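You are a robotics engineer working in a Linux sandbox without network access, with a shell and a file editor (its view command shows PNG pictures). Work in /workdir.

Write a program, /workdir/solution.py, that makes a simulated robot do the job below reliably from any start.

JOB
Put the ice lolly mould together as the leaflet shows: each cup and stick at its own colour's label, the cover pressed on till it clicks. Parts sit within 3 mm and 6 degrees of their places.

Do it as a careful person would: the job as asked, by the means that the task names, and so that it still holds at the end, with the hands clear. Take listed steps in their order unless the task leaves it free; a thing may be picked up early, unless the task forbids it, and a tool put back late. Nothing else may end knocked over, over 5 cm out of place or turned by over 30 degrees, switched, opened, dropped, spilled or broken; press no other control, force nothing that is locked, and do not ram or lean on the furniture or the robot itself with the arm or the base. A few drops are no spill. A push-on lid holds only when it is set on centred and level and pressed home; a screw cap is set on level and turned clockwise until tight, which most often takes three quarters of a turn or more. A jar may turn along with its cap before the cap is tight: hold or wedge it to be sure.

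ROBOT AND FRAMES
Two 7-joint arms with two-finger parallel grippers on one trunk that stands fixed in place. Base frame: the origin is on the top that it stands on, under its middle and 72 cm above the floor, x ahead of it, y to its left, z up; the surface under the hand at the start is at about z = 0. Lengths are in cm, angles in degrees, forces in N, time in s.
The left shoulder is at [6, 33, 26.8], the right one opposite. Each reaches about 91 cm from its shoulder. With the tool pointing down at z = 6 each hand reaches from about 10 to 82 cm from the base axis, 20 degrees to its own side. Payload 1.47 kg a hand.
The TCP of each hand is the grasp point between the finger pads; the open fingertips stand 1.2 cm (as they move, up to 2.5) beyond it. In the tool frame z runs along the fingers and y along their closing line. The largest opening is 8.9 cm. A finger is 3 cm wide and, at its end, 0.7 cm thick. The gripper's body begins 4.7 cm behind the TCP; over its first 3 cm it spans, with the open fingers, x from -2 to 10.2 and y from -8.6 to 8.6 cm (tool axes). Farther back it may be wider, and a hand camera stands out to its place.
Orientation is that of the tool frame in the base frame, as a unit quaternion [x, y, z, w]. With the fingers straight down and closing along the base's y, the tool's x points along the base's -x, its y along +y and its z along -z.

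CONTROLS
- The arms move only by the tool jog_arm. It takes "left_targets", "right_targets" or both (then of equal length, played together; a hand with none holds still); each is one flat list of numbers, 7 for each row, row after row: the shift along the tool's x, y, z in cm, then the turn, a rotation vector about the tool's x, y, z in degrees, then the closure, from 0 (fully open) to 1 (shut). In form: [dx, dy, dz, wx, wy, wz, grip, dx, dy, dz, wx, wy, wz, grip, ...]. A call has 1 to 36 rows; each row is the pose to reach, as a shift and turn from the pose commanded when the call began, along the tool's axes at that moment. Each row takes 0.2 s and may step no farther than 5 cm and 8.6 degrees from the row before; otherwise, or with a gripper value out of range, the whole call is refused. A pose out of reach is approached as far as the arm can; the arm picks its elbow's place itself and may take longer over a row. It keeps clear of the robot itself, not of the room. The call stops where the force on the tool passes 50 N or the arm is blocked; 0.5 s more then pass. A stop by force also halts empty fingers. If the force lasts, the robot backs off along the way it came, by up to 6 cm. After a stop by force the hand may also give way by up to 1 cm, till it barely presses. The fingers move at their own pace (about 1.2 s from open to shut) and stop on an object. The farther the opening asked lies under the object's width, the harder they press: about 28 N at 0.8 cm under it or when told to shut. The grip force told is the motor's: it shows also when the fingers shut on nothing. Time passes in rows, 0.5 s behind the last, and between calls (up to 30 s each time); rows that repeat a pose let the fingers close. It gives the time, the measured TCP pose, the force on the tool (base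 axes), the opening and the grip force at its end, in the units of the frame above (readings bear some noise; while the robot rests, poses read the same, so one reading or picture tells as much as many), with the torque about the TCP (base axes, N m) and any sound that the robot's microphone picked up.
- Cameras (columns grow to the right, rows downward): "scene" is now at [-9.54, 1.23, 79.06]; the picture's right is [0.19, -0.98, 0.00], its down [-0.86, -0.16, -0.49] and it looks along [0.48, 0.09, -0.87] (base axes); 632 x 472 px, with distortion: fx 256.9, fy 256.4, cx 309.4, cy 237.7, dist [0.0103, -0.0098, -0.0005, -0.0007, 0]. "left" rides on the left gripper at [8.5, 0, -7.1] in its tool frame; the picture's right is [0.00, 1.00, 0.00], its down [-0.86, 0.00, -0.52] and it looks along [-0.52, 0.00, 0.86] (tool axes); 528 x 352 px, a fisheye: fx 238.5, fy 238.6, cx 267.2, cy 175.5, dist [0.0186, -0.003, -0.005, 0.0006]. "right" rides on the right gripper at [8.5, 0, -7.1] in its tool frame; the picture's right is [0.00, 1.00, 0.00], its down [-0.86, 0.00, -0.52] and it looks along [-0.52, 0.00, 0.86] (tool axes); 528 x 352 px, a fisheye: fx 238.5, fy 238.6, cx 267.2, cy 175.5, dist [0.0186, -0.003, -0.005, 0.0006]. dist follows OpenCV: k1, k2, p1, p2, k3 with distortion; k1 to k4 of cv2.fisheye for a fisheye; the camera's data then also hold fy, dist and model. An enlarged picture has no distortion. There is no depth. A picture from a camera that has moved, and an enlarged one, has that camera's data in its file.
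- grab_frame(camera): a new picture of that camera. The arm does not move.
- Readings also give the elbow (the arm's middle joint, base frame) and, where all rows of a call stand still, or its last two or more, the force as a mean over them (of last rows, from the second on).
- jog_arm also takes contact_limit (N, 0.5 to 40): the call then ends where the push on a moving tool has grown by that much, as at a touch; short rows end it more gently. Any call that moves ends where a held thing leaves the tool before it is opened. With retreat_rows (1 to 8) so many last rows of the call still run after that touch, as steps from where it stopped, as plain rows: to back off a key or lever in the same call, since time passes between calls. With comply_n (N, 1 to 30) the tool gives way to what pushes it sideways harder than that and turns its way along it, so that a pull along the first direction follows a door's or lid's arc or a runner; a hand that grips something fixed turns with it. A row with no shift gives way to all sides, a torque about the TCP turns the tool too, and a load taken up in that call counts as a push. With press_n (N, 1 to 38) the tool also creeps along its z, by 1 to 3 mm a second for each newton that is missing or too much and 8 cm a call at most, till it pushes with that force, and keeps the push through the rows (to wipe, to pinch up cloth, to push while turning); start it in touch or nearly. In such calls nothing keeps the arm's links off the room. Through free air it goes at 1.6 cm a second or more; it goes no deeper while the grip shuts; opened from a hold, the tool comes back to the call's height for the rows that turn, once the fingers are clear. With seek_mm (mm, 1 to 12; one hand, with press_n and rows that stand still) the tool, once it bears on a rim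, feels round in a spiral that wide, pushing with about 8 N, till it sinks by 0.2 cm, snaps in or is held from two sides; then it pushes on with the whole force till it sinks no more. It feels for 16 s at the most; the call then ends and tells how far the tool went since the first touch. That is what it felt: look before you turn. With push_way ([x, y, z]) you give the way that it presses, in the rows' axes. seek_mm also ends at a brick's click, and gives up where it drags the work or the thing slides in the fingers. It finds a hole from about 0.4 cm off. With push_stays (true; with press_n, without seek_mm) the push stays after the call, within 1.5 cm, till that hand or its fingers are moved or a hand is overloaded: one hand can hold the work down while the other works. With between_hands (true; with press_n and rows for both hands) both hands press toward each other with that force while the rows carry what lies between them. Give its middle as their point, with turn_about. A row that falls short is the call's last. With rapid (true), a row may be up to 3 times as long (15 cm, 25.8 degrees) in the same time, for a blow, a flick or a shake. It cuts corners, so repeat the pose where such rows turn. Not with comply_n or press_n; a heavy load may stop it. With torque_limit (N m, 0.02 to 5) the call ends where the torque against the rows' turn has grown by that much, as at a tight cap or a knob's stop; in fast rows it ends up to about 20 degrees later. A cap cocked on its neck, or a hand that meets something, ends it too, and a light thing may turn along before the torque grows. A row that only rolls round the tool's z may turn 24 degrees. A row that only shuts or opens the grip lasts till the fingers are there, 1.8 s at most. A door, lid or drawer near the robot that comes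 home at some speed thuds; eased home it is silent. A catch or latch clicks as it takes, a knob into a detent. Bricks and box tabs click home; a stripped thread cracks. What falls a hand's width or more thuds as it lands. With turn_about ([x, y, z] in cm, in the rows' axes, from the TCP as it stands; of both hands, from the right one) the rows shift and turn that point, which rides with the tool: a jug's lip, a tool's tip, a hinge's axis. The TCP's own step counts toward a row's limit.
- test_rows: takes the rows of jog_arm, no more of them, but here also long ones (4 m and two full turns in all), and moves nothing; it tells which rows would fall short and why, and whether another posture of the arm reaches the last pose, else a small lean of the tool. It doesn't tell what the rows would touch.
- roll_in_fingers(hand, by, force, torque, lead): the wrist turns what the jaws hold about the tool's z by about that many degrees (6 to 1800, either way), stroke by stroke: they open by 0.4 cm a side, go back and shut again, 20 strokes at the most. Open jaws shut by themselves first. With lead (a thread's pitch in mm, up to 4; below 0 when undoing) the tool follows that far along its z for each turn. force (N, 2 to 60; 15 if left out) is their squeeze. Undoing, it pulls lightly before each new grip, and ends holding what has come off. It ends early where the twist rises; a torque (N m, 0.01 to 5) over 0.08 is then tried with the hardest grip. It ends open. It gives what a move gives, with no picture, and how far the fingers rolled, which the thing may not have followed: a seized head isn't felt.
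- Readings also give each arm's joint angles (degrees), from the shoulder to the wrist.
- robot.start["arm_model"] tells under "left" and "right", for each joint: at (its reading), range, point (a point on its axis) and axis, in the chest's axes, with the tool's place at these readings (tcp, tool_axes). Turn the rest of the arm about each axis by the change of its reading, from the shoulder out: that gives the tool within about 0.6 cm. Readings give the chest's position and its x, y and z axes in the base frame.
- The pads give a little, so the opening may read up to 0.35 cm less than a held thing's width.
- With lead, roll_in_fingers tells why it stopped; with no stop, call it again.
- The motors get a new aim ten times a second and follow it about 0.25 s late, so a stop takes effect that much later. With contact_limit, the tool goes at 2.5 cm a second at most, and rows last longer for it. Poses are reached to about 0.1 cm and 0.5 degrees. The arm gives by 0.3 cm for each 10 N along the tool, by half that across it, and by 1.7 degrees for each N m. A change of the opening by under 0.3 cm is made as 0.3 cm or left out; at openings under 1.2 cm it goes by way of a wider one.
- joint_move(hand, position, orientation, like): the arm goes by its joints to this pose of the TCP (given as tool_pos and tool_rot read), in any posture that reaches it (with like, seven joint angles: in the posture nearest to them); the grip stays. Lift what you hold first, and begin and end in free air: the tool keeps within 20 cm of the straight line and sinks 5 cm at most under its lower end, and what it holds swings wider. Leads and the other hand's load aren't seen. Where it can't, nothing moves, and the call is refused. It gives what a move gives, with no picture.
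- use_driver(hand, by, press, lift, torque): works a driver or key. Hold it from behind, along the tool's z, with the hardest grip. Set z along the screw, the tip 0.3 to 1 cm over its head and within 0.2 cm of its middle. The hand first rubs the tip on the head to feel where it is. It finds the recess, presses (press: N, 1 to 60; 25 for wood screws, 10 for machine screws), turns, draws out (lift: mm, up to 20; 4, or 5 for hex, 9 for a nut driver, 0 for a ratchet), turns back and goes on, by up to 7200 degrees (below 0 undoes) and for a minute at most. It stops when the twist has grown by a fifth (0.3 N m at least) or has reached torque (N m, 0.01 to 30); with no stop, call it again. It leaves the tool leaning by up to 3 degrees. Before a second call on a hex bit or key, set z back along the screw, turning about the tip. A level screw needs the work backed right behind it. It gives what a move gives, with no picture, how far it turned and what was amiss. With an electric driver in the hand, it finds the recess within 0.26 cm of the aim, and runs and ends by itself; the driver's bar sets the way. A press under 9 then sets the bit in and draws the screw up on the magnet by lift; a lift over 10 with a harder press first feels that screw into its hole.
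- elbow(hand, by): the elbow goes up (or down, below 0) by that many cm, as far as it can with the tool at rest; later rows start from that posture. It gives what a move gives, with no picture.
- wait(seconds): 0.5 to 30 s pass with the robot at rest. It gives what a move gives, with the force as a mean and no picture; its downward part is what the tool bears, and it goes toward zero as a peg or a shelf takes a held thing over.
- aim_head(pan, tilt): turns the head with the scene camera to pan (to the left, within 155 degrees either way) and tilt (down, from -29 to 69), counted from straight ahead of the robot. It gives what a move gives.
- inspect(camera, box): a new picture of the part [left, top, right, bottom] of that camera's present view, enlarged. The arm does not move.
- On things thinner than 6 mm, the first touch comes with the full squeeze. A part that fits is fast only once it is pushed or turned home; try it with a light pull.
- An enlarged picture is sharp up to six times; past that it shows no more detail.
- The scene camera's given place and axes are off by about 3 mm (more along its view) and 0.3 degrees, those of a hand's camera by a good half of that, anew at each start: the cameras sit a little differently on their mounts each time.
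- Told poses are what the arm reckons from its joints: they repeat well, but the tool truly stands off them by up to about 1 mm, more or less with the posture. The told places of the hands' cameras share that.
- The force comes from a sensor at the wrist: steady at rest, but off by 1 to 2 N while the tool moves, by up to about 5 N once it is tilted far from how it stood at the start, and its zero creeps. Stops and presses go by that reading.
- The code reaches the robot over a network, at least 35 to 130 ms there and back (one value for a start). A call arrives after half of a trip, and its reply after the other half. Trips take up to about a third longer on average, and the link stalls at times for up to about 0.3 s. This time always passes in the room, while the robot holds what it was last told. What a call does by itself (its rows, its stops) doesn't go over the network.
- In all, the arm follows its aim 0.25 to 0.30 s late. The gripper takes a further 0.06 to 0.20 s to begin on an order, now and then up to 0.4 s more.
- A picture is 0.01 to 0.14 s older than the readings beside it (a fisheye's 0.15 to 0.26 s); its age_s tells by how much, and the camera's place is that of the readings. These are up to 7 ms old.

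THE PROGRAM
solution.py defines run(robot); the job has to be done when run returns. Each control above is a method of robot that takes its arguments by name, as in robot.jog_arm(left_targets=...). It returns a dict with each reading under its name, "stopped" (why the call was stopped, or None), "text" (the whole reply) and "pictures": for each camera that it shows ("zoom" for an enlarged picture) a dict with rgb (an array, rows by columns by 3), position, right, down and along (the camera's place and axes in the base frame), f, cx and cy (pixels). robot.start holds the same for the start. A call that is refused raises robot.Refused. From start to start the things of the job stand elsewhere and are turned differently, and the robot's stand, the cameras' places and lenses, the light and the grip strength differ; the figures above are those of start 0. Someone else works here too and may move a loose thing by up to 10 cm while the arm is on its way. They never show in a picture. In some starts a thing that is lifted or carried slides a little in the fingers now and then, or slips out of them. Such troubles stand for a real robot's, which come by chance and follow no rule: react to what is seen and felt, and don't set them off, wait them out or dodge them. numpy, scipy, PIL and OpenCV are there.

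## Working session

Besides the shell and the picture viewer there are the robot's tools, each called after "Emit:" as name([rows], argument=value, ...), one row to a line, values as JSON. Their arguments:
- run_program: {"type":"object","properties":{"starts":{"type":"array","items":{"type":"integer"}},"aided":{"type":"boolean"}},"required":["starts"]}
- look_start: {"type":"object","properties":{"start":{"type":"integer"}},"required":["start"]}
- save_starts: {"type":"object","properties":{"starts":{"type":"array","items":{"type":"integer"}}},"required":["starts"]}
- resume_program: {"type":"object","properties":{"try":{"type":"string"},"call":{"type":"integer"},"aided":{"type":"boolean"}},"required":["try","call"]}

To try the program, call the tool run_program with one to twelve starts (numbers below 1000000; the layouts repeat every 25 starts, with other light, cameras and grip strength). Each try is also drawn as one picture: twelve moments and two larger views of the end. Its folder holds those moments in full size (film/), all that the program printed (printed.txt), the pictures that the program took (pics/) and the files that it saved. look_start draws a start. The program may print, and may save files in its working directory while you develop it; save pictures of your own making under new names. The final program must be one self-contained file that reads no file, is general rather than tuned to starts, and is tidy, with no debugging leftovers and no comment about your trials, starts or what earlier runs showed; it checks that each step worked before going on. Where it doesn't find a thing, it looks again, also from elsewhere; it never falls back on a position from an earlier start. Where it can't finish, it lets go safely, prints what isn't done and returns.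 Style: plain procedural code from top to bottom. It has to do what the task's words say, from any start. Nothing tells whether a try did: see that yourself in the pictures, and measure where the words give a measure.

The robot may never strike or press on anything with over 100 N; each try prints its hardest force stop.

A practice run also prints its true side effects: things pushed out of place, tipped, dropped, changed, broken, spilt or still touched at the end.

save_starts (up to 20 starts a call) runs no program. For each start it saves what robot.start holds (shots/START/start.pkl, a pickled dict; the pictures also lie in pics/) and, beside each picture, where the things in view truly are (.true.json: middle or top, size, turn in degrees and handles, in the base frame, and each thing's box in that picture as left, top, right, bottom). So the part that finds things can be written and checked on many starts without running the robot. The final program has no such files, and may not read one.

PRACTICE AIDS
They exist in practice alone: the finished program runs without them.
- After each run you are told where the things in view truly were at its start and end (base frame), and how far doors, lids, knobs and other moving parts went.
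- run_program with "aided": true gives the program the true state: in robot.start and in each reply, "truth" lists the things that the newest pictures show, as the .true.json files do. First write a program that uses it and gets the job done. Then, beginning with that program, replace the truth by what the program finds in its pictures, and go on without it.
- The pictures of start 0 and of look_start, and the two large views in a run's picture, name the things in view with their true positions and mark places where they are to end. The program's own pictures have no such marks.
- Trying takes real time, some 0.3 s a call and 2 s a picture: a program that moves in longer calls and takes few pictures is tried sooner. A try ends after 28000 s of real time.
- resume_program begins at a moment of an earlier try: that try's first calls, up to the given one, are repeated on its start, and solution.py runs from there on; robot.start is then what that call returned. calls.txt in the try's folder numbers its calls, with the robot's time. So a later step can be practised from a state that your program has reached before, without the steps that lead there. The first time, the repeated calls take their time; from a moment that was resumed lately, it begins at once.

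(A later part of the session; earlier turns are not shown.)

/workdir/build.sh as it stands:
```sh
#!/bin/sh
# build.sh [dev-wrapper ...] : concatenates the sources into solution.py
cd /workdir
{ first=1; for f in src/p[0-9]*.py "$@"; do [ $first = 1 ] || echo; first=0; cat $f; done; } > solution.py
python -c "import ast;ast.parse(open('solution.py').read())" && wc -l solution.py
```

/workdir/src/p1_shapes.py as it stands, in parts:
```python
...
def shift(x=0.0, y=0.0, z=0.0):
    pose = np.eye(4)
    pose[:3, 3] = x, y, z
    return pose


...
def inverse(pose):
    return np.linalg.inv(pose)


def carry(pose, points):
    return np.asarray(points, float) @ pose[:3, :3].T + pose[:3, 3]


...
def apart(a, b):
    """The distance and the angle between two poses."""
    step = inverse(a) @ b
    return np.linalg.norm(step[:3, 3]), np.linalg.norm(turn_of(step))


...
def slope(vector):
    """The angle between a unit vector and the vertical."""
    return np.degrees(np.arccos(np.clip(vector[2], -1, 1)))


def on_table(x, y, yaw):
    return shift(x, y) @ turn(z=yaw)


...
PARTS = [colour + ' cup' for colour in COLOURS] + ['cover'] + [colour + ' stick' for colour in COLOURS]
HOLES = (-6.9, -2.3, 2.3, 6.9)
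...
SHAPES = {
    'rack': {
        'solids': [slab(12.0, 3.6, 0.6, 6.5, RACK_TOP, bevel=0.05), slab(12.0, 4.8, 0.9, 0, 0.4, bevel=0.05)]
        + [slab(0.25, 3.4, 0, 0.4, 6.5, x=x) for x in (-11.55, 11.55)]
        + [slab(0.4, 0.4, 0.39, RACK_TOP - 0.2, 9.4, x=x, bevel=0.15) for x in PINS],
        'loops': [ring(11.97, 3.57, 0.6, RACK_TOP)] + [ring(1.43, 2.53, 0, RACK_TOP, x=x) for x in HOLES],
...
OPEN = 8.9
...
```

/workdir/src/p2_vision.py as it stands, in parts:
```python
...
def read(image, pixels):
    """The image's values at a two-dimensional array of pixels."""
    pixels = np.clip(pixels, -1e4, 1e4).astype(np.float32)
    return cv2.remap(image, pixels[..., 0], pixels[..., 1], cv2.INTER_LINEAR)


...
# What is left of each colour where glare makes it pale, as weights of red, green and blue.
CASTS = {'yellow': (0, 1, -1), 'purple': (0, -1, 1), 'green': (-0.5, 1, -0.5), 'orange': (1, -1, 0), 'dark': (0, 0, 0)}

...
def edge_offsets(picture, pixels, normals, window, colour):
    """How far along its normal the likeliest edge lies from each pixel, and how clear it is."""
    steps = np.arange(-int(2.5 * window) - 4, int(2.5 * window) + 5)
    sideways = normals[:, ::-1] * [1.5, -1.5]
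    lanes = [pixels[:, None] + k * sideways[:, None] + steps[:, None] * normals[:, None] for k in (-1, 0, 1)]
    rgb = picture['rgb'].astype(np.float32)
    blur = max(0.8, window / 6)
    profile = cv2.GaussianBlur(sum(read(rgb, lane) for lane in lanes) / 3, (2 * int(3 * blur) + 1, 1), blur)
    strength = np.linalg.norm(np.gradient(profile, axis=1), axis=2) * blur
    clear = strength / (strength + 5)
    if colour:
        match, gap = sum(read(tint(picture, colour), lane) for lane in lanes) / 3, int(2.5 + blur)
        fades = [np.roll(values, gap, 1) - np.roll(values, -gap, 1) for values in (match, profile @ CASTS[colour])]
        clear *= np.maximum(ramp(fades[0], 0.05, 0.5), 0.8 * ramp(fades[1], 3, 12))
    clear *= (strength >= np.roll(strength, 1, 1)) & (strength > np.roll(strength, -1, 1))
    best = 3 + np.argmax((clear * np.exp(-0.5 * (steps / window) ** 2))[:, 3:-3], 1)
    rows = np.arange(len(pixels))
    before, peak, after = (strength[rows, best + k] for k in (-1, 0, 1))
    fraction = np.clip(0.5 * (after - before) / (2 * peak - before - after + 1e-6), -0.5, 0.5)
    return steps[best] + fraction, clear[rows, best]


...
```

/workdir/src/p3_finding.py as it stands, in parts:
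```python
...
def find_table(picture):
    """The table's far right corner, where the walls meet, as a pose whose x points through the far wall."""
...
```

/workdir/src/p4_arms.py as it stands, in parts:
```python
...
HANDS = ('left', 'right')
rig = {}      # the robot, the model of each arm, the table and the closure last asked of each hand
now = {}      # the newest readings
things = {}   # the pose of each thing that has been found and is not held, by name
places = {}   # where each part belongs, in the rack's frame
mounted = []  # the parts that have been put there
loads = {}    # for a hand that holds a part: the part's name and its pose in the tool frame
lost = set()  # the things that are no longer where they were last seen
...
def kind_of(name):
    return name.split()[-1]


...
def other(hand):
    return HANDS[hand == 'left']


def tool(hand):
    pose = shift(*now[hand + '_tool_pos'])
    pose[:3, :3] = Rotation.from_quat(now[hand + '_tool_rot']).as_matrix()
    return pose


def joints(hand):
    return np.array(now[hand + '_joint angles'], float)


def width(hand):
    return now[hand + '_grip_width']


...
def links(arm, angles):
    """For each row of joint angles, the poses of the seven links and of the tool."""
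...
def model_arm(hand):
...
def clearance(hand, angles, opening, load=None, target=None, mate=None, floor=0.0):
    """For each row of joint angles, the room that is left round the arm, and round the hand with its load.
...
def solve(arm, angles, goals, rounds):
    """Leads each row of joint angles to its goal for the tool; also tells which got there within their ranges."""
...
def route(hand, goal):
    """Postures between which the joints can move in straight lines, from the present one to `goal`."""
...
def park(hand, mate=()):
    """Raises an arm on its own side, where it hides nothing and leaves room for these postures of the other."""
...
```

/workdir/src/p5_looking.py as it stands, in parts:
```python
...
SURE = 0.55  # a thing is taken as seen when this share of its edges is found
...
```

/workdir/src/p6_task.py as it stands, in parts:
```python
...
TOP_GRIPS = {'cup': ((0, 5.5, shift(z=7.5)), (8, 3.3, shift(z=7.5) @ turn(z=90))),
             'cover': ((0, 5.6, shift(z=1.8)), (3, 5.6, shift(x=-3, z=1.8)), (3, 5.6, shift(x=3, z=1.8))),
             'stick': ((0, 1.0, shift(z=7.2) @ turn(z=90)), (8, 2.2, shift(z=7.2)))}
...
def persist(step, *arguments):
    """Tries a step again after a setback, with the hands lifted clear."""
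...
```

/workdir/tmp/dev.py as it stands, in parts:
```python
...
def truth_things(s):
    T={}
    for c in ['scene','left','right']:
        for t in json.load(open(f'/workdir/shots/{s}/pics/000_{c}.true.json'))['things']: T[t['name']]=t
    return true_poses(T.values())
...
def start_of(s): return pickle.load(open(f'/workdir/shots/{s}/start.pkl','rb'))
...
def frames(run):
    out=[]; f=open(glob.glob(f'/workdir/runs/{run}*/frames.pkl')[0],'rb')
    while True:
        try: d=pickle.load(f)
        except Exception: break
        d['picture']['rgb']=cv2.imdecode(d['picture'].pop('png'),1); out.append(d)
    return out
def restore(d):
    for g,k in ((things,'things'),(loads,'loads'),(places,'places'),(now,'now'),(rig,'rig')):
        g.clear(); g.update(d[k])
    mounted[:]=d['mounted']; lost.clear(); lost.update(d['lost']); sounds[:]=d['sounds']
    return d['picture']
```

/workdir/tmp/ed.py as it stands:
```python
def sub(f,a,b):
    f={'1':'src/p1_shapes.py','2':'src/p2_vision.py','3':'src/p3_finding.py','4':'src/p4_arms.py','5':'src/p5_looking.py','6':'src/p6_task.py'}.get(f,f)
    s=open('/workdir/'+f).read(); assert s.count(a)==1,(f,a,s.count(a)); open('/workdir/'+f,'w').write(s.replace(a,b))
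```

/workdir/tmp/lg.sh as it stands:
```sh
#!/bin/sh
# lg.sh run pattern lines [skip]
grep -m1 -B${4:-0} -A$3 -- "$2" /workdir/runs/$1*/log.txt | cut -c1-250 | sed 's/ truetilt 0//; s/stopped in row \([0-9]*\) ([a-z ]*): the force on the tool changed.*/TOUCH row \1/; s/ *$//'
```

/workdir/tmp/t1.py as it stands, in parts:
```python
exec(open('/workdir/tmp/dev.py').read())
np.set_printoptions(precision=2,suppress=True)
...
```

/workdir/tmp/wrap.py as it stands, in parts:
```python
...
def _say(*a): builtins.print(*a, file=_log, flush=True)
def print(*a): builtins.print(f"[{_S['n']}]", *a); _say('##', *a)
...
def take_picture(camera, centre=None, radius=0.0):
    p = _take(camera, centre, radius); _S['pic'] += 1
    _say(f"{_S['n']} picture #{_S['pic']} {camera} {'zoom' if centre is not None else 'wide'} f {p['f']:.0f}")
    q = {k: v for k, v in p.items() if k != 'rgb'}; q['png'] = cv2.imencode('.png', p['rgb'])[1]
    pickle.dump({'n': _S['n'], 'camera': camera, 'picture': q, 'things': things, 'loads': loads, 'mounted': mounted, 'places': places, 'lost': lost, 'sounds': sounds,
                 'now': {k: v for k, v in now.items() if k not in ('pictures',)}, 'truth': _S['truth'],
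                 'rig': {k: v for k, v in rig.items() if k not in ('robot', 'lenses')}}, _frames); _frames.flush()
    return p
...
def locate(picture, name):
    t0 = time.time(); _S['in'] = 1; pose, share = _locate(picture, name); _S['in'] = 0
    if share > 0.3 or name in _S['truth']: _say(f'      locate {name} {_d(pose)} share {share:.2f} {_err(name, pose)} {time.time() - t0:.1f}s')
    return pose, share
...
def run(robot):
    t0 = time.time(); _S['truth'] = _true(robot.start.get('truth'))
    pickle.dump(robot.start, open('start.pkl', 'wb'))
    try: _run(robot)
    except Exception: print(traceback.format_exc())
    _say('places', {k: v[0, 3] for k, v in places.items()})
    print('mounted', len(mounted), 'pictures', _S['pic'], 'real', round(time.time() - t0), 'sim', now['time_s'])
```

```bash
cd /workdir && cat > tmp/e1.py <<'E'
exec(open('/workdir/tmp/ed.py').read())
sub('2',", 'dark': (0, 0, 0)}","}")
sub('2','''        fades = [np.roll(values, gap, 1) - np.roll(values, -gap, 1) for values in (match, profile @ CASTS[colour])]
''','''        cast = profile @ CASTS.get(colour, (0, 0, 0))
        fades = [np.roll(values, gap, 1) - np.roll(values, -gap, 1) for values in (match, cast)]
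''')
sub('tmp/wrap.py',"except Exception: print(traceback.format_exc())","except Exception: _say(traceback.format_exc()); print('CRASH', traceback.format_exc().splitlines()[-1])")
E
python tmp/e1.py
cat > tmp/fake.py <<'E'
exec(open('/workdir/tmp/dev.py').read())
np.set_printoptions(precision=1,suppress=True,linewidth=200)
def put(hand,q):
    p=links(rig[hand],q[None])[0,7]
    now[hand+'_joint angles']=list(q); now[hand+'_tool_pos']=list(p[:3,3]); now[hand+'_tool_rot']=Rotation.from_matrix(p[:3,:3]).as_quat(); rig[hand]['aim']=p
stat={'calls':0,'room':9}
def travel(hand,goal):
    r=route(hand,goal); put(hand,goal); stat['calls']+=sum(1+int((np.abs(b-a)/[45,45,45,45,70,70,180]).max()) for a,b in zip(r,r[1:]))
    if len(r)>4: print('   long route',hand,len(r))
def slide(hand,goal,pace=2,**k):
    if hand in loads and k:
        low=carry(goal@loads[hand][1],np.vstack([b['points'] for b in SHAPES[kind_of(loads[hand][0])]['solids']]))[:,2].min()
        if low<0: goal=shift(z=-low)@goal
    q=joints(hand)[None]; a=tool(hand)
    for g in np.linspace(a,goal,4)[1:] if apart(a,goal)[1]<3 else [goal]:
        u,_,vt=np.linalg.svd(g[:3,:3]); g=g.copy(); g[:3,:3]=u@vt
        q,ok=solve(rig[hand],q,g[None],10)
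    if not ok[0]: print('   slide not ok',hand,q,goal[:3,3])
    put(hand,q[0]); stat['calls']+=1
    room=clearance(hand,q,width(hand))[0][0]
    if room<0: print('   arm room',hand,room)
    return {'stopped':None}
def set_opening(hand,w): now[hand+'_grip_width']=float(np.clip(w,0,OPEN))
def close_on(hand,name,grip,across):
    now[hand+'_grip_width']=across; rig[hand]['holding']=across; loads[hand]=name,inverse(grip)
    log.append(f"{name}:{hand[0]}{slope(-tool(hand)[:3,2]):.0f}"+('' if across==TOP_GRIPS[kind_of(name)][0][1] else f'/{across}')+('F' if joints(hand)[5]<0 else '')+(f"[{tool(other(hand))[:3,2]}]" if len(loads)>1 else ''))
take_picture=lambda *a:None
sight=lambda p,n:True
look_round=lambda p,n:None
refit=lambda p,n,pose,r:(pose,1)
check_grip=lambda h:None
fit=lambda p,s,pose,*a,**k:(pose,1)
check_place=lambda p,n:None
has_clicked=lambda:True
def survey(n): lost.discard(n)
if os.path.exists('/workdir/tmp/fake_extra.py'): exec(open('/workdir/tmp/fake_extra.py').read())
for s in [int(a) for a in sys.argv[1:]] or range(25):
    st=start_of(s); now.clear(); now.update(st); things.clear(); things.update({k:v for k,v in truth_things(s).items() if k!='stand'}); loads.clear(); mounted.clear(); lost.clear()
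    if s==6: things['purple stick']=on_table(0.5,-17,-139)@shift(z=.6)
    rig.update(random=np.random.default_rng(0),table=find_table(st['pictures']['scene']),setbacks=0)
    for h in HANDS: rig[h]=model_arm(h); rig[h]['aim']=tool(h)
    places['cover']=shift(z=7)
    for c,x in zip(('orange','green','purple','yellow'),HOLES): places[c+' cup']=shift(x,0,.8); places[c+' stick']=shift(x,0,3.75)
    log=[]; t0=time.time(); stat['calls']=0
    for h in HANDS: park(h)
    for n in PARTS:
        if n not in things: print('   unknown',n); continue
        try: persist(mount,n)
        except Setback as e: print('   FAIL',n,e); loads.clear()
    print(s,' '.join(log).replace(' cup','C').replace(' stick','S').replace('yellow','y').replace('purple','p').replace('green','g').replace('orange','o'),stat['calls'],round(time.time()-t0),flush=True)
E
cat > tmp/smoke.py <<'E'
exec(open('/workdir/tmp/dev.py').read())
# vision smoke test on recorded scene zooms: every thing's best sighting against the truth
for run in sys.argv[1:]:
    F=frames(run); p=restore(F[0]); T=F[3]['truth'] | F[0]['truth']|F[1]['truth']|F[2]['truth']; best={}
    for d in F[:3]:
        for name in ['rack',*PARTS,'wood stand']:
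            pose,share=locate(d['picture'],name)
            if share>best.get(name,(SURE,))[0]: best[name]=(share,pose); things[name]=pose
    print(run,' '.join(f"{n[0]+kind_of(n)[:2]}:{best[n][0]:.2f}/{apart(best[n][1]@shift(z=4),T[n]@shift(z=4))[0]:.1f}" if n in best and n in T else f'{n}:{n in best}/{n in T}' for n in ['rack',*PARTS,'wood stand']))
E
export OMP_NUM_THREADS=1 OPENBLAS_NUM_THREADS=1
(python tmp/smoke.py 012_start1 012_start2 012_start3 012_start4 012_start5 012_start6 012_start7 012_start8 > tmp/s.txt 2>&1 &) ; timeout 500 python tmp/fake.py 5 7 8 6 19 2>&1 | uniq -c | cut -c1-250; cat tmp/s.txt
```

```text
      1 5 yC:l0 pC:l0 gC:l0 oC:l20 cover:l0 yS:l0 pS:l0/1.3 pS:r12[[ 0.6 -0.8  0. ]] gS:r0 oS:r0 126 24
      1 7 yC:l0 pC:l0 gC:l0 oC:l0 cover:l20 yS:l0 pS:l0/1.3 pS:r26[[ 0.3 -0.9 -0.2]] gS:r0 oS:r0 118 24
      1 Trying again: the green stick has to be gripped anew to pass it on.
      1 8 yC:l0 pC:l0 gC:l0 oC:l0 cover:r0 yS:l0 pS:l0 gS:l45/2.2 gS:l0/1.3 gS:r10[[-0.3 -0.9  0.1]] oS:l0 147 28
      1 6 yC:l0 pC:l0 gC:l0 oC:l0 cover:r20 yS:r0 pS:l0 gS:l0 oS:l0 124 26
      1    long route left 5
      1 19 yC:l0 pC:l0 gC:l0 oC:l0 cover:l0 yS:r0 pS:r0/1.3 pS:l0[[-0.6  0.7  0.2]] gS:l0 oS:l0/1.3 oS:r19[[ 0.2 -1.  -0.1]] 137 23
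012_start1 rra:0.89/0.4 ycu:0.98/0.4 pcu:0.92/0.3 gcu:1.00/0.4 ocu:1.00/0.3 cco:0.92/0.3 yst:1.00/0.3 pst:0.92/0.4 gst:1.00/0.4 ost:0.94/0.3 wood stand:False/False
012_start2 rra:0.95/0.5 ycu:1.00/0.9 pcu:1.00/0.5 gcu:0.98/0.6 ocu:0.96/0.4 cco:0.90/0.3 yst:1.00/0.6 pst:1.00/0.5 gst:1.00/0.5 ost:1.00/0.6 wood stand:True/False
012_start3 rra:0.95/1.2 ycu:0.98/1.3 pcu:0.98/1.1 gcu:0.98/1.1 ocu:1.00/1.2 cco:0.87/1.0 yst:1.00/0.9 pst:1.00/1.0 gst:0.98/1.1 ost:0.93/0.9 wood stand:True/False
012_start4 rra:0.96/0.3 ycu:0.98/0.2 pcu:1.00/0.1 gcu:1.00/0.2 ocu:0.92/0.2 cco:0.89/0.2 yst:1.00/0.3 pst:1.00/0.3 gst:0.98/0.2 ost:1.00/0.3 wood stand:True/False
012_start5 rra:0.90/0.5 ycu:0.83/0.4 pcu:0.98/0.6 gcu:1.00/0.6 orange cup:False/True cco:0.89/0.5 yst:0.98/0.5 pst:0.92/0.7 gst:1.00/0.7 ost:0.98/0.5 wood stand:True/False
012_start6 rra:0.93/0.5 ycu:0.94/0.8 pcu:1.00/0.6 gcu:1.00/0.7 ocu:1.00/0.8 cco:0.88/0.5 yst:1.00/0.4 pst:1.00/0.4 gst:1.00/0.4 ost:0.97/0.4 wood stand:True/False
012_start7 rra:0.94/0.2 ycu:1.00/0.1 pcu:1.00/0.1 gcu:0.92/0.1 ocu:1.00/0.1 cco:0.91/0.3 yst:1.00/0.4 pst:0.95/0.5 gst:0.93/0.3 ost:0.98/0.4 wood stand:True/False
012_start8 rra:0.93/0.2 ycu:1.00/0.5 pcu:1.00/0.4 gcu:0.95/0.4 ocu:0.65/0.4 cco:0.75/0.3 yst:0.98/0.2 pst:1.00/0.2 gst:0.89/0.3 ost:1.00/0.3 wood stand:True/False
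```

```bash
cd /workdir && ./build.sh tmp/wrap.py
```

```text
1479 solution.py
```

Emit:
run_program(starts=[2,3,5,6,7,8,9,10,11,12,13,14], aided=true)

```text
start 2: the program ran to its end; ended at 389 s after 233 calls; force stops 0; side effects: none; picture: runs/015_start2/film.png
truly, at the start (base frame, cm): ice lolly rack middle [44.8, 11.4, 4.7], turned -85.0 degrees; orange lolly cup middle [16.3, 24.8, 3.8], turned -80.0 degrees; orange lolly stick middle [44.8, -23.2, 5.2], turned -104.0 degrees; green lolly cup middle [38.4, 28.6, 3.8], turned 98.0 degrees; green lolly stick middle [33.6, -9.3, 1.6], turned 100.0 degrees; purple lolly cup middle [24.3, 25.4, 3.8], turned 32.0 degrees; purple lolly stick middle [43.6, -28.1, 5.2], turned -104.0 degrees; yellow lolly cup middle [54.6, 34.5, 3.8], turned -114.0 degrees; yellow lolly stick middle [46.1, -18.4, 5.2], turned -104.0 degrees; lolly mould cover middle [19.8, 6.7, 1.0], turned -65.0 degrees; leaflet middle [64.4, 5.4, 13.3], turned -90.0 degrees; wooden drying stand middle [45.4, -20.8, 2.9], turned -104.0 degrees
truly, at the end (base frame, cm): ice lolly rack middle [44.9, 11.3, 4.7], turned -85.0 degrees; orange lolly cup middle [44.4, 18.1, 4.6], turned -85.0 degrees; orange lolly stick middle [44.4, 18.1, 8.4], turned -84.0 degrees; green lolly cup middle [44.8, 13.5, 4.6], turned 95.0 degrees; green lolly stick middle [44.8, 13.6, 8.4], turned 95.0 degrees; purple lolly cup middle [45.2, 9.0, 4.6], turned -85.0 degrees; purple lolly stick middle [45.1, 9.1, 8.4], turned -84.0 degrees; yellow lolly cup middle [45.5, 4.4, 4.6], turned -85.0 degrees; yellow lolly stick middle [45.5, 4.4, 8.4], turned -85.0 degrees; lolly mould cover middle [44.9, 11.3, 8.0], turned -85.0 degrees
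[181] Trying again: joint_move was refused: it found no way there; nothing moved.
[182] Trying again: joint_move was refused: it found no way there; nothing moved.
[183] Trying again: joint_move was refused: it found no way there; nothing moved.
[233] mounted 9 pictures 59 real 492 sim 388.6

start 3: the program ran to its end; ended at 464 s after 268 calls; force stops 0; side effects: none; picture: runs/015_start3/film.png
truly, at the start (base frame, cm): ice lolly rack middle [45.0, 13.9, 4.7], turned 97.0 degrees; orange lolly cup middle [36.7, 56.6, 3.8], turned 42.0 degrees; orange lolly stick middle [43.6, -17.7, 5.2], turned -106.0 degrees; green lolly cup middle [33.2, 25.5, 3.8], turned 77.0 degrees; green lolly stick middle [46.3, -8.1, 5.2], turned -106.0 degrees; purple lolly cup middle [28.8, 37.9, 3.8], turned -179.0 degrees; purple lolly stick middle [42.2, -22.5, 5.2], turned -106.0 degrees; yellow lolly cup middle [54.6, 42.2, 3.8], turned -30.0 degrees; yellow lolly stick middle [44.9, -12.9, 5.2], turned -106.0 degrees; lolly mould cover middle [30.9, 6.1, 1.0], turned 88.0 degrees; wooden drying stand middle [44.2, -15.3, 2.9], turned -106.0 degrees; leaflet middle [63.9, 14.0, 13.3], turned -89.0 degrees
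truly, at the end (base frame, cm): ice lolly rack middle [45.2, 13.9, 4.7], turned 97.0 degrees; orange lolly cup middle [46.0, 7.0, 4.6], turned -83.0 degrees; orange lolly stick middle [45.9, 7.0, 8.4], turned -84.0 degrees; green lolly cup middle [45.4, 11.6, 4.6], turned 97.0 degrees; green lolly stick middle [45.4, 11.6, 8.4], turned -84.0 degrees; purple lolly cup middle [44.9, 16.1, 4.6], turned 97.0 degrees; purple lolly stick middle [44.8, 16.2, 8.4], turned -84.0 degrees; yellow lolly cup middle [44.4, 20.7, 4.6], turned -83.0 degrees; yellow lolly stick middle [44.4, 20.8, 8.4], turned -83.0 degrees; lolly mould cover middle [45.2, 13.9, 8.0], turned 97.0 degrees
[87] Trying again: the orange cup has slipped out of the fingers.
[109] Trying again: the orange cup has to be gripped anew to pass it on.
[268] mounted 9 pictures 71 real 596 sim 464.0

start 5: the program ran to its end; ended at 500 s after 292 calls; force stops 0; side effects: none; picture: runs/015_start5/film.png
truly, at the start (base frame, cm): ice lolly rack middle [36.0, 12.8, 4.7], turned -97.0 degrees; orange lolly cup middle [22.5, 40.1, 3.8], turned 54.0 degrees; orange lolly stick middle [39.5, -14.5, 5.2], turned -90.0 degrees; green lolly cup middle [47.9, 37.2, 3.8], turned -70.0 degrees; green lolly stick middle [39.5, -4.5, 5.2], turned -90.0 degrees; purple lolly cup middle [47.1, 28.5, 3.8], turned -71.0 degrees; purple lolly stick middle [34.3, -32.1, 1.6], turned 151.0 degrees; yellow lolly cup middle [31.2, 47.1, 3.8], turned 115.0 degrees; yellow lolly stick middle [39.5, -9.5, 5.2], turned -90.0 degrees; lolly mould cover middle [18.7, 16.4, 1.0], turned 97.0 degrees; leaflet middle [64.0, 13.8, 13.3], turned -88.0 degrees; wooden drying stand middle [39.5, -12.0, 2.9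], turned -90.0 degrees
truly, at the end (base frame, cm): ice lolly rack middle [35.9, 12.9, 4.7], turned -97.0 degrees; orange lolly cup middle [36.8, 19.7, 4.6], turned 82.0 degrees; orange lolly stick middle [36.8, 19.7, 8.4], turned -95.0 degrees; green lolly cup middle [36.2, 15.3, 4.6], turned -98.0 degrees; green lolly stick middle [36.3, 15.2, 8.4], turned -96.0 degrees; purple lolly cup middle [35.6, 10.7, 4.6], turned 83.0 degrees; purple lolly stick middle [35.6, 10.7, 8.4], turned -96.0 degrees; yellow lolly cup middle [35.1, 6.1, 4.6], turned 83.0 degrees; yellow lolly stick middle [35.0, 6.0, 8.4], turned -96.0 degrees; lolly mould cover middle [35.9, 12.9, 8.0], turned 83.0 degrees
[40] Trying again: the purple cup has slipped out of the fingers.
[57] Trying again: joint_move was refused: it found no way there; nothing moved.
[63] Trying again: joint_move was refused: it found no way there; nothing moved.
[292] mounted 9 pictures 71 real 616 sim 500.0

start 6: the program ran to its end; ended at 378 s after 228 calls; force stops 0; side effects: none; picture: runs/015_start6/film.png
truly, at the start (base frame, cm): ice lolly rack middle [28.4, -8.1, 4.7], turned -137.0 degrees; orange lolly cup middle [42.8, 30.9, 3.8], turned -103.0 degrees; orange lolly stick middle [4.3, -13.7, 5.2], turned -139.0 degrees; green lolly cup middle [42.6, 7.3, 3.8], turned 42.0 degrees; green lolly stick middle [11.9, -7.2, 5.2], turned -139.0 degrees; purple lolly cup middle [36.3, 22.5, 3.8], turned -175.0 degrees; yellow lolly cup middle [47.2, 19.7, 3.8], turned 41.0 degrees; yellow lolly stick middle [8.1, -10.5, 5.2], turned -139.0 degrees; lolly mould cover middle [14.8, 20.6, 1.0], turned 38.0 degrees; leaflet middle [45.7, -15.1, 13.3], turned -136.0 degrees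; wooden drying stand middle [6.2, -12.1, 2.9], turned -139.0 degrees
truly, at the end (base frame, cm): ice lolly rack middle [28.4, -8.3, 4.7], turned -137.0 degrees; orange lolly cup middle [33.5, -3.7, 4.6], turned -137.0 degrees; orange lolly stick middle [33.4, -3.6, 8.4], turned -137.0 degrees; green lolly cup middle [30.1, -6.7, 4.6], turned 43.0 degrees; green lolly stick middle [30.1, -6.7, 8.4], turned 43.0 degrees; purple lolly cup middle [26.7, -9.8, 4.6], turned -137.0 degrees; purple lolly stick middle [26.8, -9.9, 8.4], turned -137.0 degrees; yellow lolly cup middle [23.3, -12.9, 4.6], turned 43.0 degrees; yellow lolly stick middle [23.3, -12.9, 8.4], turned -137.0 degrees; lolly mould cover middle [28.4, -8.3, 8.0], turned 43.0 degrees
[141] Trying again: the yellow stick stopped 5.4 cm short of its place.
[222] Trying again: the orange stick does not sit in its place.
[228] mounted 9 pictures 62 real 490 sim 378.0

start 7: the program ran to its end; ended at 436 s after 278 calls; force stops 0; side effects: none; picture: runs/015_start7/film.png
truly, at the start (base frame, cm): ice lolly rack middle [36.5, 16.3, 4.7], turned 89.0 degrees; orange lolly cup middle [42.1, 43.1, 3.8], turned -72.0 degrees; orange lolly stick middle [39.5, -13.0, 5.2], turned -59.0 degrees; green lolly cup middle [46.4, 27.7, 3.8], turned 163.0 degrees; green lolly stick middle [34.4, -4.4, 5.2], turned -59.0 degrees; purple lolly cup middle [32.9, 34.7, 3.8], turned -25.0 degrees; purple lolly stick middle [33.0, -29.8, 1.6], turned 68.0 degrees; yellow lolly cup middle [42.5, 51.5, 3.8], turned 133.0 degrees; yellow lolly stick middle [36.9, -8.7, 5.2], turned -59.0 degrees; lolly mould cover middle [17.8, 16.9, 1.0], turned 80.0 degrees; wooden drying stand middle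 [38.2, -10.9, 2.9], turned -59.0 degrees; leaflet middle [61.9, 18.6, 13.3], turned -90.0 degrees
truly, at the end (base frame, cm): ice lolly rack middle [36.6, 15.7, 4.7], turned 90.0 degrees; orange lolly cup middle [36.5, 8.8, 4.6], turned -90.0 degrees; orange lolly stick middle [36.5, 8.7, 8.4], turned -91.0 degrees; green lolly cup middle [36.6, 13.4, 4.6], turned 90.0 degrees; green lolly stick middle [36.5, 13.4, 8.4], turned -91.0 degrees; purple lolly cup middle [36.6, 18.0, 4.6], turned -91.0 degrees; purple lolly stick middle [36.6, 18.0, 8.4], turned -90.0 degrees; yellow lolly cup middle [36.6, 22.6, 4.6], turned 90.0 degrees; yellow lolly stick middle [36.6, 22.5, 8.4], turned -90.0 degrees; lolly mould cover middle [36.6, 15.7, 8.0], turned 90.0 degrees
[22] Trying again: the yellow cup has slipped out of the fingers.
[125] Trying again: the cover stopped 1.9 cm short of its place.
[130] Trying again: the rack has been moved.
[137] Trying again: the cover stopped 2.2 cm short of its place.
[142] Trying again: the rack has been moved.
[145] Trying again: the rack is not where it was.
[155] Trying again: the cover stopped 2.2 cm short of its place.
[163] Trying again: the cover stopped 1.9 cm short of its place.
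[278] mounted 9 pictures 89 real 608 sim 435.7

start 8: the program ran to its end; ended at 425 s after 256 calls; force stops 0; side effects: none; picture: runs/015_start8/film.png
truly, at the start (base frame, cm): ice lolly rack middle [39.5, 17.0, 4.7], turned -90.0 degrees; orange lolly cup middle [27.2, 44.8, 3.8], turned 24.0 degrees; orange lolly stick middle [43.8, -16.8, 5.2], turned -84.0 degrees; green lolly cup middle [49.0, 28.9, 3.8], turned 141.0 degrees; green lolly stick middle [38.4, 1.4, 1.6], turned 0.0 degrees; purple lolly cup middle [38.0, 37.6, 3.8], turned -105.0 degrees; purple lolly stick middle [44.3, -21.7, 5.2], turned -84.0 degrees; yellow lolly cup middle [35.9, 47.6, 3.8], turned 79.0 degrees; yellow lolly stick middle [43.3, -11.8, 5.2], turned -84.0 degrees; lolly mould cover middle [21.5, 24.2, 1.0], turned 85.0 degrees; wooden drying stand middle [43.5, -14.3, 2.9], turned -84.0 degrees; leaflet middle [64.3, 17.7, 13.3], turned -88.0 degrees
truly, at the end (base frame, cm): ice lolly rack middle [39.6, 16.9, 4.7], turned -90.0 degrees; orange lolly cup middle [39.7, 23.8, 4.6], turned -90.0 degrees; orange lolly stick middle [39.5, 23.9, 8.4], turned -90.0 degrees; green lolly cup middle [39.6, 19.2, 4.6], turned 90.0 degrees; green lolly stick middle [39.6, 19.2, 8.4], turned -90.0 degrees; purple lolly cup middle [39.6, 14.6, 4.6], turned -90.0 degrees; purple lolly stick middle [39.7, 14.6, 8.4], turned -90.0 degrees; yellow lolly cup middle [39.6, 10.0, 4.6], turned 90.0 degrees; yellow lolly stick middle [39.7, 10.0, 8.4], turned -90.0 degrees; lolly mould cover middle [39.6, 16.9, 8.0], turned 90.0 degrees
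[186] Trying again: the green stick has slipped out of the fingers.
[256] mounted 9 pictures 64 real 536 sim 425.0

start 9: the program ran to its end; ended at 437 s after 261 calls; force stops 0; side effects: none; picture: runs/015_start9/film.png
truly, at the start (base frame, cm): ice lolly rack middle [41.3, -3.4, 4.7], turned -88.0 degrees; orange lolly cup middle [23.7, 35.1, 3.8], turned 21.0 degrees; orange lolly stick middle [43.0, -35.8, 5.2], turned -76.0 degrees; green lolly cup middle [41.8, 16.9, 3.8], turned 77.0 degrees; green lolly stick middle [40.7, -26.1, 5.2], turned -76.0 degrees; purple lolly cup middle [27.3, 22.0, 3.8], turned -64.0 degrees; purple lolly stick middle [24.9, -36.3, 1.6], turned -111.0 degrees; yellow lolly cup middle [42.7, 30.3, 3.8], turned 169.0 degrees; yellow lolly stick middle [41.8, -31.0, 5.2], turned -76.0 degrees; lolly mould cover middle [21.8, 1.2, 1.0], turned -139.0 degrees; wooden drying stand middle [42.4, -33.4, 2.9], turned -76.0 degrees; leaflet middle [62.5, -10.8, 13.3], turned -83.0 degrees
truly, at the end (base frame, cm): ice lolly rack middle [41.6, -3.6, 4.7], turned -88.0 degrees; orange lolly cup middle [41.3, 3.4, 4.6], turned 92.0 degrees; orange lolly stick middle [41.2, 3.3, 8.4], turned -88.0 degrees; green lolly cup middle [41.5, -1.3, 4.6], turned -88.0 degrees; green lolly stick middle [41.5, -1.3, 8.4], turned -88.0 degrees; purple lolly cup middle [41.6, -5.9, 4.6], turned -88.0 degrees; purple lolly stick middle [41.6, -5.8, 8.4], turned -88.0 degrees; yellow lolly cup middle [41.7, -10.5, 4.6], turned 92.0 degrees; yellow lolly stick middle [41.8, -10.5, 8.4], turned -89.0 degrees; lolly mould cover middle [41.6, -3.6, 8.0], turned -88.0 degrees
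[63] Trying again: the green cup has slipped out of the fingers.
[196] Trying again: joint_move was refused: it found no way there; nothing moved.
[261] mounted 9 pictures 69 real 555 sim 437.4

start 10: the program ran to its end; ended at 345 s after 211 calls; force stops 0; side effects: none; picture: runs/015_start10/film.png
truly, at the start (base frame, cm): ice lolly rack middle [42.2, 20.6, 4.7], turned -92.0 degrees; orange lolly cup middle [31.3, 49.3, 3.8], turned 110.0 degrees; orange lolly stick middle [44.1, -16.9, 5.2], turned -64.0 degrees; green lolly cup middle [44.0, 39.2, 3.8], turned 48.0 degrees; green lolly stick middle [39.8, -7.9, 5.2], turned -64.0 degrees; purple lolly cup middle [29.1, 30.5, 3.8], turned -83.0 degrees; purple lolly stick middle [46.3, -21.4, 5.2], turned -64.0 degrees; yellow lolly cup middle [44.8, 55.0, 3.8], turned 126.0 degrees; yellow lolly stick middle [41.9, -12.4, 5.2], turned -64.0 degrees; lolly mould cover middle [19.3, 17.5, 1.0], turned 146.0 degrees; wooden drying stand middle [43.0, -14.7, 2.9], turned -64.0 degrees; leaflet middle [61.6, 24.5, 13.3], turned -84.0 degrees
truly, at the end (base frame, cm): ice lolly rack middle [42.3, 20.6, 4.7], turned -92.0 degrees; orange lolly cup middle [42.6, 27.5, 4.6], turned 88.0 degrees; orange lolly stick middle [42.5, 27.5, 8.4], turned 88.0 degrees; green lolly cup middle [42.5, 22.9, 4.6], turned 88.0 degrees; green lolly stick middle [42.4, 22.9, 8.4], turned -92.0 degrees; purple lolly cup middle [42.2, 18.2, 4.6], turned -92.0 degrees; purple lolly stick middle [42.3, 18.3, 8.4], turned -92.0 degrees; yellow lolly cup middle [42.1, 13.6, 4.6], turned 88.0 degrees; yellow lolly stick middle [42.1, 13.6, 8.4], turned -92.0 degrees; lolly mould cover middle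 [42.3, 20.6, 8.0], turned 88.0 degrees
[10] Trying again: the rack is not where it was.
[211] mounted 9 pictures 62 real 468 sim 345.1

start 11: the program ran to its end; ended at 392 s after 241 calls; force stops 0; side effects: none; picture: runs/015_start11/film.png
truly, at the start (base frame, cm): ice lolly rack middle [42.1, 14.8, 4.7], turned 123.0 degrees; orange lolly cup middle [25.8, 33.5, 3.8], turned 148.0 degrees; orange lolly stick middle [42.0, -13.2, 5.2], turned -107.0 degrees; green lolly cup middle [47.2, 38.4, 3.8], turned -77.0 degrees; green lolly stick middle [45.0, -3.7, 5.2], turned -107.0 degrees; purple lolly cup middle [36.7, 36.1, 3.8], turned -174.0 degrees; purple lolly stick middle [53.9, -28.8, 1.6], turned 50.0 degrees; yellow lolly cup middle [32.0, 61.1, 3.8], turned -71.0 degrees; yellow lolly stick middle [43.5, -8.4, 5.2], turned -107.0 degrees; lolly mould cover middle [23.8, 9.9, 1.0], turned -98.0 degrees; wooden drying stand middle [42.7, -10.8, 2.9], turned -107.0 degrees; leaflet middle [63.9, 17.0, 13.3], turned -90.0 degrees
truly, at the end (base frame, cm): ice lolly rack middle [42.2, 14.6, 4.7], turned 123.0 degrees; orange lolly cup middle [45.9, 8.8, 4.6], turned 123.0 degrees; orange lolly stick middle [45.9, 8.8, 8.4], turned -57.0 degrees; green lolly cup middle [43.4, 12.7, 4.6], turned -57.0 degrees; green lolly stick middle [43.3, 12.7, 8.4], turned -57.0 degrees; purple lolly cup middle [41.0, 16.5, 4.6], turned 123.0 degrees; purple lolly stick middle [40.9, 16.5, 8.4], turned -57.0 degrees; yellow lolly cup middle [38.4, 20.4, 4.6], turned -57.0 degrees; yellow lolly stick middle [38.4, 20.5, 8.4], turned -57.0 degrees; lolly mould cover middle [42.2, 14.6, 8.0], turned -57.0 degrees
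[95] Trying again: the orange cup stopped 5.9 cm short of its place.
[158] Trying again: joint_move was refused: it found no way there; nothing moved.
[241] mounted 9 pictures 64 real 507 sim 391.6

start 12: the program ran to its end; ended at 337 s after 209 calls; force stops 0; side effects: none; picture: runs/015_start12/film.png
truly, at the start (base frame, cm): ice lolly rack middle [39.7, 3.2, 4.7], turned 91.0 degrees; orange lolly cup middle [23.1, 27.7, 3.8], turned -177.0 degrees; orange lolly stick middle [38.6, -24.3, 5.2], turned -111.0 degrees; green lolly cup middle [47.0, 19.9, 3.8], turned -112.0 degrees; green lolly stick middle [42.3, -14.9, 5.2], turned -111.0 degrees; purple lolly cup middle [35.1, 29.0, 3.8], turned 79.0 degrees; purple lolly stick middle [36.8, -28.9, 5.2], turned -111.0 degrees; yellow lolly cup middle [39.1, 39.3, 3.8], turned -93.0 degrees; yellow lolly stick middle [40.4, -19.6, 5.2], turned -111.0 degrees; lolly mould cover middle [18.5, 5.5, 1.0], turned -63.0 degrees; leaflet middle [63.9, 7.0, 13.3], turned -90.0 degrees; wooden drying stand middle [39.5, -21.9, 2.9], turned -111.0 degrees
truly, at the end (base frame, cm): ice lolly rack middle [39.7, 3.2, 4.7], turned 90.0 degrees; orange lolly cup middle [39.7, -3.6, 4.6], turned -90.0 degrees; orange lolly stick middle [39.7, -3.7, 8.4], turned -89.0 degrees; green lolly cup middle [39.7, 1.0, 4.6], turned -90.0 degrees; green lolly stick middle [39.7, 0.9, 8.4], turned -90.0 degrees; purple lolly cup middle [39.7, 5.5, 4.6], turned 90.0 degrees; purple lolly stick middle [39.7, 5.6, 8.4], turned -90.0 degrees; yellow lolly cup middle [39.8, 10.0, 4.6], turned -90.0 degrees; yellow lolly stick middle [39.7, 10.1, 8.4], turned -90.0 degrees; lolly mould cover middle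 [39.7, 3.2, 8.0], turned -90.0 degrees
[209] mounted 9 pictures 60 real 440 sim 336.9

start 13: the program ran to its end; ended at 457 s after 260 calls; force stops 0; side effects: none; picture: runs/015_start13/film.png
truly, at the start (base frame, cm): ice lolly rack middle [40.1, -3.5, 4.7], turned -99.0 degrees; orange lolly cup middle [44.2, 34.8, 3.8], turned 49.0 degrees; orange lolly stick middle [32.4, -32.8, 5.2], turned -127.0 degrees; green lolly cup middle [37.7, 17.9, 3.8], turned -8.0 degrees; green lolly stick middle [38.4, -24.8, 5.2], turned -127.0 degrees; purple lolly cup middle [23.3, 19.9, 3.8], turned 143.0 degrees; purple lolly stick middle [32.9, -46.9, 1.6], turned -89.0 degrees; yellow lolly cup middle [62.0, 28.8, 3.8], turned 164.0 degrees; yellow lolly stick middle [35.4, -28.8, 5.2], turned -127.0 degrees; lolly mould cover middle [27.3, 2.8, 1.0], turned -87.0 degrees; leaflet middle [58.8, 2.2, 13.3], turned -92.0 degrees; wooden drying stand middle [33.9, -30.8, 2.9], turned -127.0 degrees
truly, at the end (base frame, cm): ice lolly rack middle [40.2, -3.8, 4.7], turned -99.0 degrees; orange lolly cup middle [41.3, 3.0, 4.6], turned 81.0 degrees; orange lolly stick middle [41.3, 3.1, 8.4], turned -98.0 degrees; green lolly cup middle [40.6, -1.6, 4.6], turned -99.0 degrees; green lolly stick middle [40.5, -1.5, 8.4], turned -99.0 degrees; purple lolly cup middle [39.9, -6.1, 4.6], turned 81.0 degrees; purple lolly stick middle [39.8, -6.1, 8.4], turned 81.0 degrees; yellow lolly cup middle [39.2, -10.6, 4.6], turned 81.0 degrees; yellow lolly stick middle [39.1, -10.6, 8.4], turned -99.0 degrees; lolly mould cover middle [40.2, -3.8, 8.0], turned -99.0 degrees
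[27] Trying again: the yellow cup has to be gripped anew to reach its place.
[260] mounted 9 pictures 64 real 542 sim 457.2

start 14: the program ran to its end; ended at 338 s after 209 calls; force stops 0; side effects: none; picture: runs/015_start14/film.png
truly, at the start (base frame, cm): ice lolly rack middle [42.1, -16.5, 4.7], turned -88.0 degrees; orange lolly cup middle [29.7, 8.5, 3.8], turned -98.0 degrees; orange lolly stick middle [37.5, -47.2, 5.2], turned -60.0 degrees; green lolly cup middle [61.5, 12.3, 3.8], turned -14.0 degrees; green lolly stick middle [32.6, -38.5, 5.2], turned -60.0 degrees; purple lolly cup middle [37.8, 9.9, 3.8], turned -65.0 degrees; purple lolly stick middle [40.0, -51.5, 5.2], turned -60.0 degrees; yellow lolly cup middle [54.2, 24.8, 3.8], turned 126.0 degrees; yellow lolly stick middle [35.1, -42.9, 5.2], turned -60.0 degrees; lolly mould cover middle [24.9, -9.4, 1.0], turned -92.0 degrees; wooden drying stand middle [36.3, -45.0, 2.9], turned -60.0 degrees; leaflet middle [60.6, -23.7, 13.3], turned -89.0 degrees
truly, at the end (base frame, cm): ice lolly rack middle [42.3, -16.7, 4.7], turned -88.0 degrees; orange lolly cup middle [42.1, -9.9, 4.6], turned -88.0 degrees; orange lolly stick middle [42.2, -9.9, 8.4], turned -87.0 degrees; green lolly cup middle [42.2, -14.5, 4.6], turned -88.0 degrees; green lolly stick middle [42.3, -14.5, 8.4], turned -87.0 degrees; purple lolly cup middle [42.4, -19.1, 4.6], turned -88.0 degrees; purple lolly stick middle [42.4, -19.1, 8.4], turned -88.0 degrees; yellow lolly cup middle [42.5, -23.7, 4.6], turned 92.0 degrees; yellow lolly stick middle [42.5, -23.7, 8.4], turned 91.0 degrees; lolly mould cover middle [42.3, -16.7, 8.0], turned -88.0 degrees
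[209] mounted 9 pictures 58 real 441 sim 338.0
```

```bash
cd /workdir; cp -r src src_015; tmp/lg.sh 015_start7 "cover stopped 1.9" 62 22 | cut -c1-200 | grep -v joint_move
```

```text
112 picture #36 left wide f 238
      locate cover (18.07 16.80 -0.02 yaw -99.6 tilt 0.0) share 0.82 err 0.27 -0.10 -0.02 ang 0.4 1.1s
      locate rack (37.00 15.83 0.14 yaw -90.5 tilt 0.0) share 0.68 err 0.40 -0.27 0.14 ang 0.5 1.3s
113 t193 jog_arm left (18.05 16.24 13.00 yaw -99.6 tilt 160.0) w 7.42 F [0.2, -0.5, -0.6] q [48, -34, 18, 162, -2, 67, -37]
114 picture #37 left zoom f 334
      refit cover (18.11 16.75 -0.05 yaw -99.6 tilt 0.1) share 0.92 moved 0.07 0.1 err 0.31 -0.15 -0.05 ang 0.4
115 t194 jog_arm left (18.03 16.26 13.01 yaw -99.6 tilt 160.1) w 7.42 F [0.1, -0.7, -0.7] q [48, -34, 18, 162, -2, 67, -37]
116 t198 jog_arm left (18.08 16.25 3.23 yaw -99.6 tilt 160.0) w 7.42 F [0.5, -0.7, -0.9] q [43, -14, 22, 168, -9, 42, -28] guarded
117 t200 jog_arm left (18.08 16.24 3.24 yaw -99.6 tilt 160.0) w 5.61 F [0.0, -0.7, -0.1] q [43, -14, 22, 168, -9, 42, -28]
118 t202 jog_arm left (18.12 16.26 17.82 yaw -99.6 tilt 160.2) w 5.61 F [0.0, -0.8, -1.8] q [48, -39, 16, 157, -2, 77, -39]
--- put_in left
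--- check_grip left
120 picture #38 left zoom f 221
      fit None (27.96 16.28 14.56 yaw -90.0 tilt 0.3) share 0.94 step [-0.07  0.2   0.  ] [ 0.3 -0.1  0.4] err 0.16 -0.02 0.06 ang 0.3
121 picture #39 left wide f 238
      locate rack (36.75 16.04 0.12 yaw -90.2 tilt 0.0) share 0.94 err 0.15 -0.06 0.12 ang 0.8 0.5s
122 picture #40 left zoom f 190
      refit rack (36.69 16.11 0.08 yaw -90.6 tilt 0.0) share 0.89 moved 0.10 0.3 err 0.09 0.01 0.08 ang 0.4
123 t207 jog_arm left (36.45 15.49 17.81 yaw -90.8 tilt 159.8) w 5.61 F [0.2, -0.9, -1.5] q [32, -10, 7, 135, -16, 68, -44]
124 t209 jog_arm left (36.44 15.47 13.84 yaw -90.8 tilt 159.8) w 5.61 F [0.2, -0.8, -1.4] q [32, -6, 7, 138, -17, 61, -42] guarded
125 t211 jog_arm left (36.48 15.48 12.27 yaw -90.8 tilt 159.8) w 5.61 F [0.0, -0.7, -1.2] q [32, -4, 7, 139, -18, 59, -41] guarded TOUCH row 8
## Trying again: the cover stopped 1.9 cm short of its place.
126 t212 jog_arm left (36.46 15.51 17.85 yaw -90.8 tilt 159.8) w 5.61 F [-0.1, -0.5, -1.8] q [32, -10, 7, 135, -16, 68, -44]
--- mount cover
--- put_in left
--- check_grip left
128 picture #41 left zoom f 218
      fit None (27.76 16.26 14.54 yaw -90.6 tilt 0.2) share 0.93 step [0.02 0.   0.02] [ 0.  -0.3 -0.1] err 0.16 -0.04 0.04 ang 0.5
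129 picture #42 left wide f 238
      locate rack (36.56 15.69 0.16 yaw -90.4 tilt 0.0) share 0.78 err 0.16 -0.41 0.16 ang 0.6 1.0s
130 picture #43 left zoom f 188
      refit rack (36.52 15.72 0.20 yaw -90.4 tilt 0.1) share 0.52 moved 0.07 0.1 err 0.12 -0.38 0.20 ang 0.6
## Trying again: the rack has been moved.
--- mount cover
--- put_in left
--- check_grip left
132 picture #44 left zoom f 218
      fit None (45.43 15.55 14.46 yaw -90.5 tilt 0.0) share 0.91 step [-0.01 -0.01  0.01] [-0.  -0.1 -0.1] err 0.23 0.05 0.06 ang 0.5
133 picture #45 left wide f 238
      locate rack (36.83 15.74 0.16 yaw -90.7 tilt 0.0) share 1.00 err 0.43 -0.36 0.16 ang 0.3 0.5s
134 picture #46 left zoom f 189
      refit rack (36.79 15.72 0.17 yaw -90.4 tilt 0.0) share 0.57 moved 0.05 0.3 err 0.39 -0.38 0.17 ang 0.6
135 t222 jog_arm left (36.65 15.02 17.77 yaw -90.8 tilt 159.8) w 5.61 F [0.3, -0.6, -1.4] q [49, -8, -9, 134, -18, 69, -42]
136 t224 jog_arm left (36.63 15.09 13.84 yaw -90.8 tilt 159.7) w 5.61 F [-0.2, -0.7, -1.5] q [48, -5, -9, 137, -18, 62, -40] guarded
137 t226 jog_arm left (36.64 15.11 12.65 yaw -90.8 tilt 159.7) w 5.61 F [0.0, -0.3, -1.6] q [48, -4, -9, 138, -19, 60, -40] guarded TOUCH row 6
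## Trying again: the cover stopped 2.2 cm short of its place.
138 t227 jog_arm left (36.61 15.09 17.83 yaw -90.8 tilt 159.8) w 5.61 F [0.2, -0.8, -1.6] q [48, -9, -8, 134, -18, 69, -42]
--- mount cover
--- put_in left
--- check_grip left
140 picture #47 left zoom f 218
      fit None (45.83 15.62 14.47 yaw -90.5 tilt 0.4) share 0.93 step [ 0.    0.01 -0.  ] [-0.  -0.3 -0.2] err 0.23 0.02 0.07 ang 0.7
141 picture #48 left wide f 238
      locate rack (36.92 15.45 0.17 yaw -90.2 tilt 0.0) share 0.78 err 0.42 -0.45 0.17 ang 0.8 0.3s
142 picture #49 left zoom f 188
      refit rack (36.89 15.40 0.20 yaw -90.3 tilt 0.0) share 0.53 moved 0.06 0.1 err 0.39 -0.50 0.20 ang 0.7
## Trying again: the rack has been moved.
--- mount cover
--- put_in left
--- check_grip left
144 picture #50 left zoom f 218
      fit None (45.90 15.38 14.47 yaw -90.1 tilt 0.1) share 0.90 step [ 0.01 -0.04  0.04] [ 0.  -0.1  0.2] err 0.20 -0.02 0.07 ang 0.2
145 picture #51 left wide f 238
      locate rack (37.05 14.27 0.20 yaw -92.3 tilt 0.0) share 0.53 err 0.55 -1.63 0.20 ang 1.3 0.3s
## Trying again: the rack is not where it was.
--- mount cover
--- survey rack
146 picture #52 scene zoom f 690
      locate rack (36.49 15.75 0.01 yaw -90.5 tilt 0.0) share 0.84 err -0.01 -0.15 0.01 ang 0.5 0.7s
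      locate yellow stick (37.01 -9.04 0.56 yaw 120.3 tilt 0.0) share 1.00 err 0.11 -0.34 -0.04 ang 0.7 0.2s
      locate purple stick (34.69 -26.19 2.73 yaw -112.6 tilt 104.3) share 0.92 err -0.02 -0.50 -0.01 ang 0.7 truetilt 104 0.2s
      locate green stick (34.27 -4.70 0.62 yaw 120.9 tilt 0.0) share 0.93 err -0.14 -0.30 0.02 ang 0.1 0.2s
      locate orange stick (39.63 -13.37 0.56 yaw 120.0 tilt 0.0) share 0.98 err 0.13 -0.36 -0.04 ang 1.0 0.1s
      locate wood stand (38.16 -11.19 0.01 yaw -59.0 tilt 0.0) share 0.76 err -0.04 -0.29 0.01 ang 0.0 0.3s
147 picture #53 scene zoom f 678
      locate rack (36.48 15.82 0.01 yaw -90.5 tilt 0.0) share 0.91 err -0.02 -0.08 0.01 ang 0.5 1.5s
      locate yellow stick (37.00 -9.03 0.59 yaw 120.3 tilt 0.0) share 1.00 err 0.10 -0.33 -0.01 ang 0.7 0.6s
      locate purple stick (34.63 -26.11 2.72 yaw -108.9 tilt 104.3) share 0.95 err 0.17 -0.51 -0.01 ang 3.1 truetilt 104 0.2s
      locate green stick (34.27 -4.69 0.61 yaw 120.4 tilt 0.0) share 0.91 err -0.13 -0.29 0.01 ang 0.6 0.5s
      locate orange stick (39.63 -13.36 0.55 yaw 119.4 tilt 0.0) share 0.94 err 0.13 -0.36 -0.05 ang 1.6 0.3s
```

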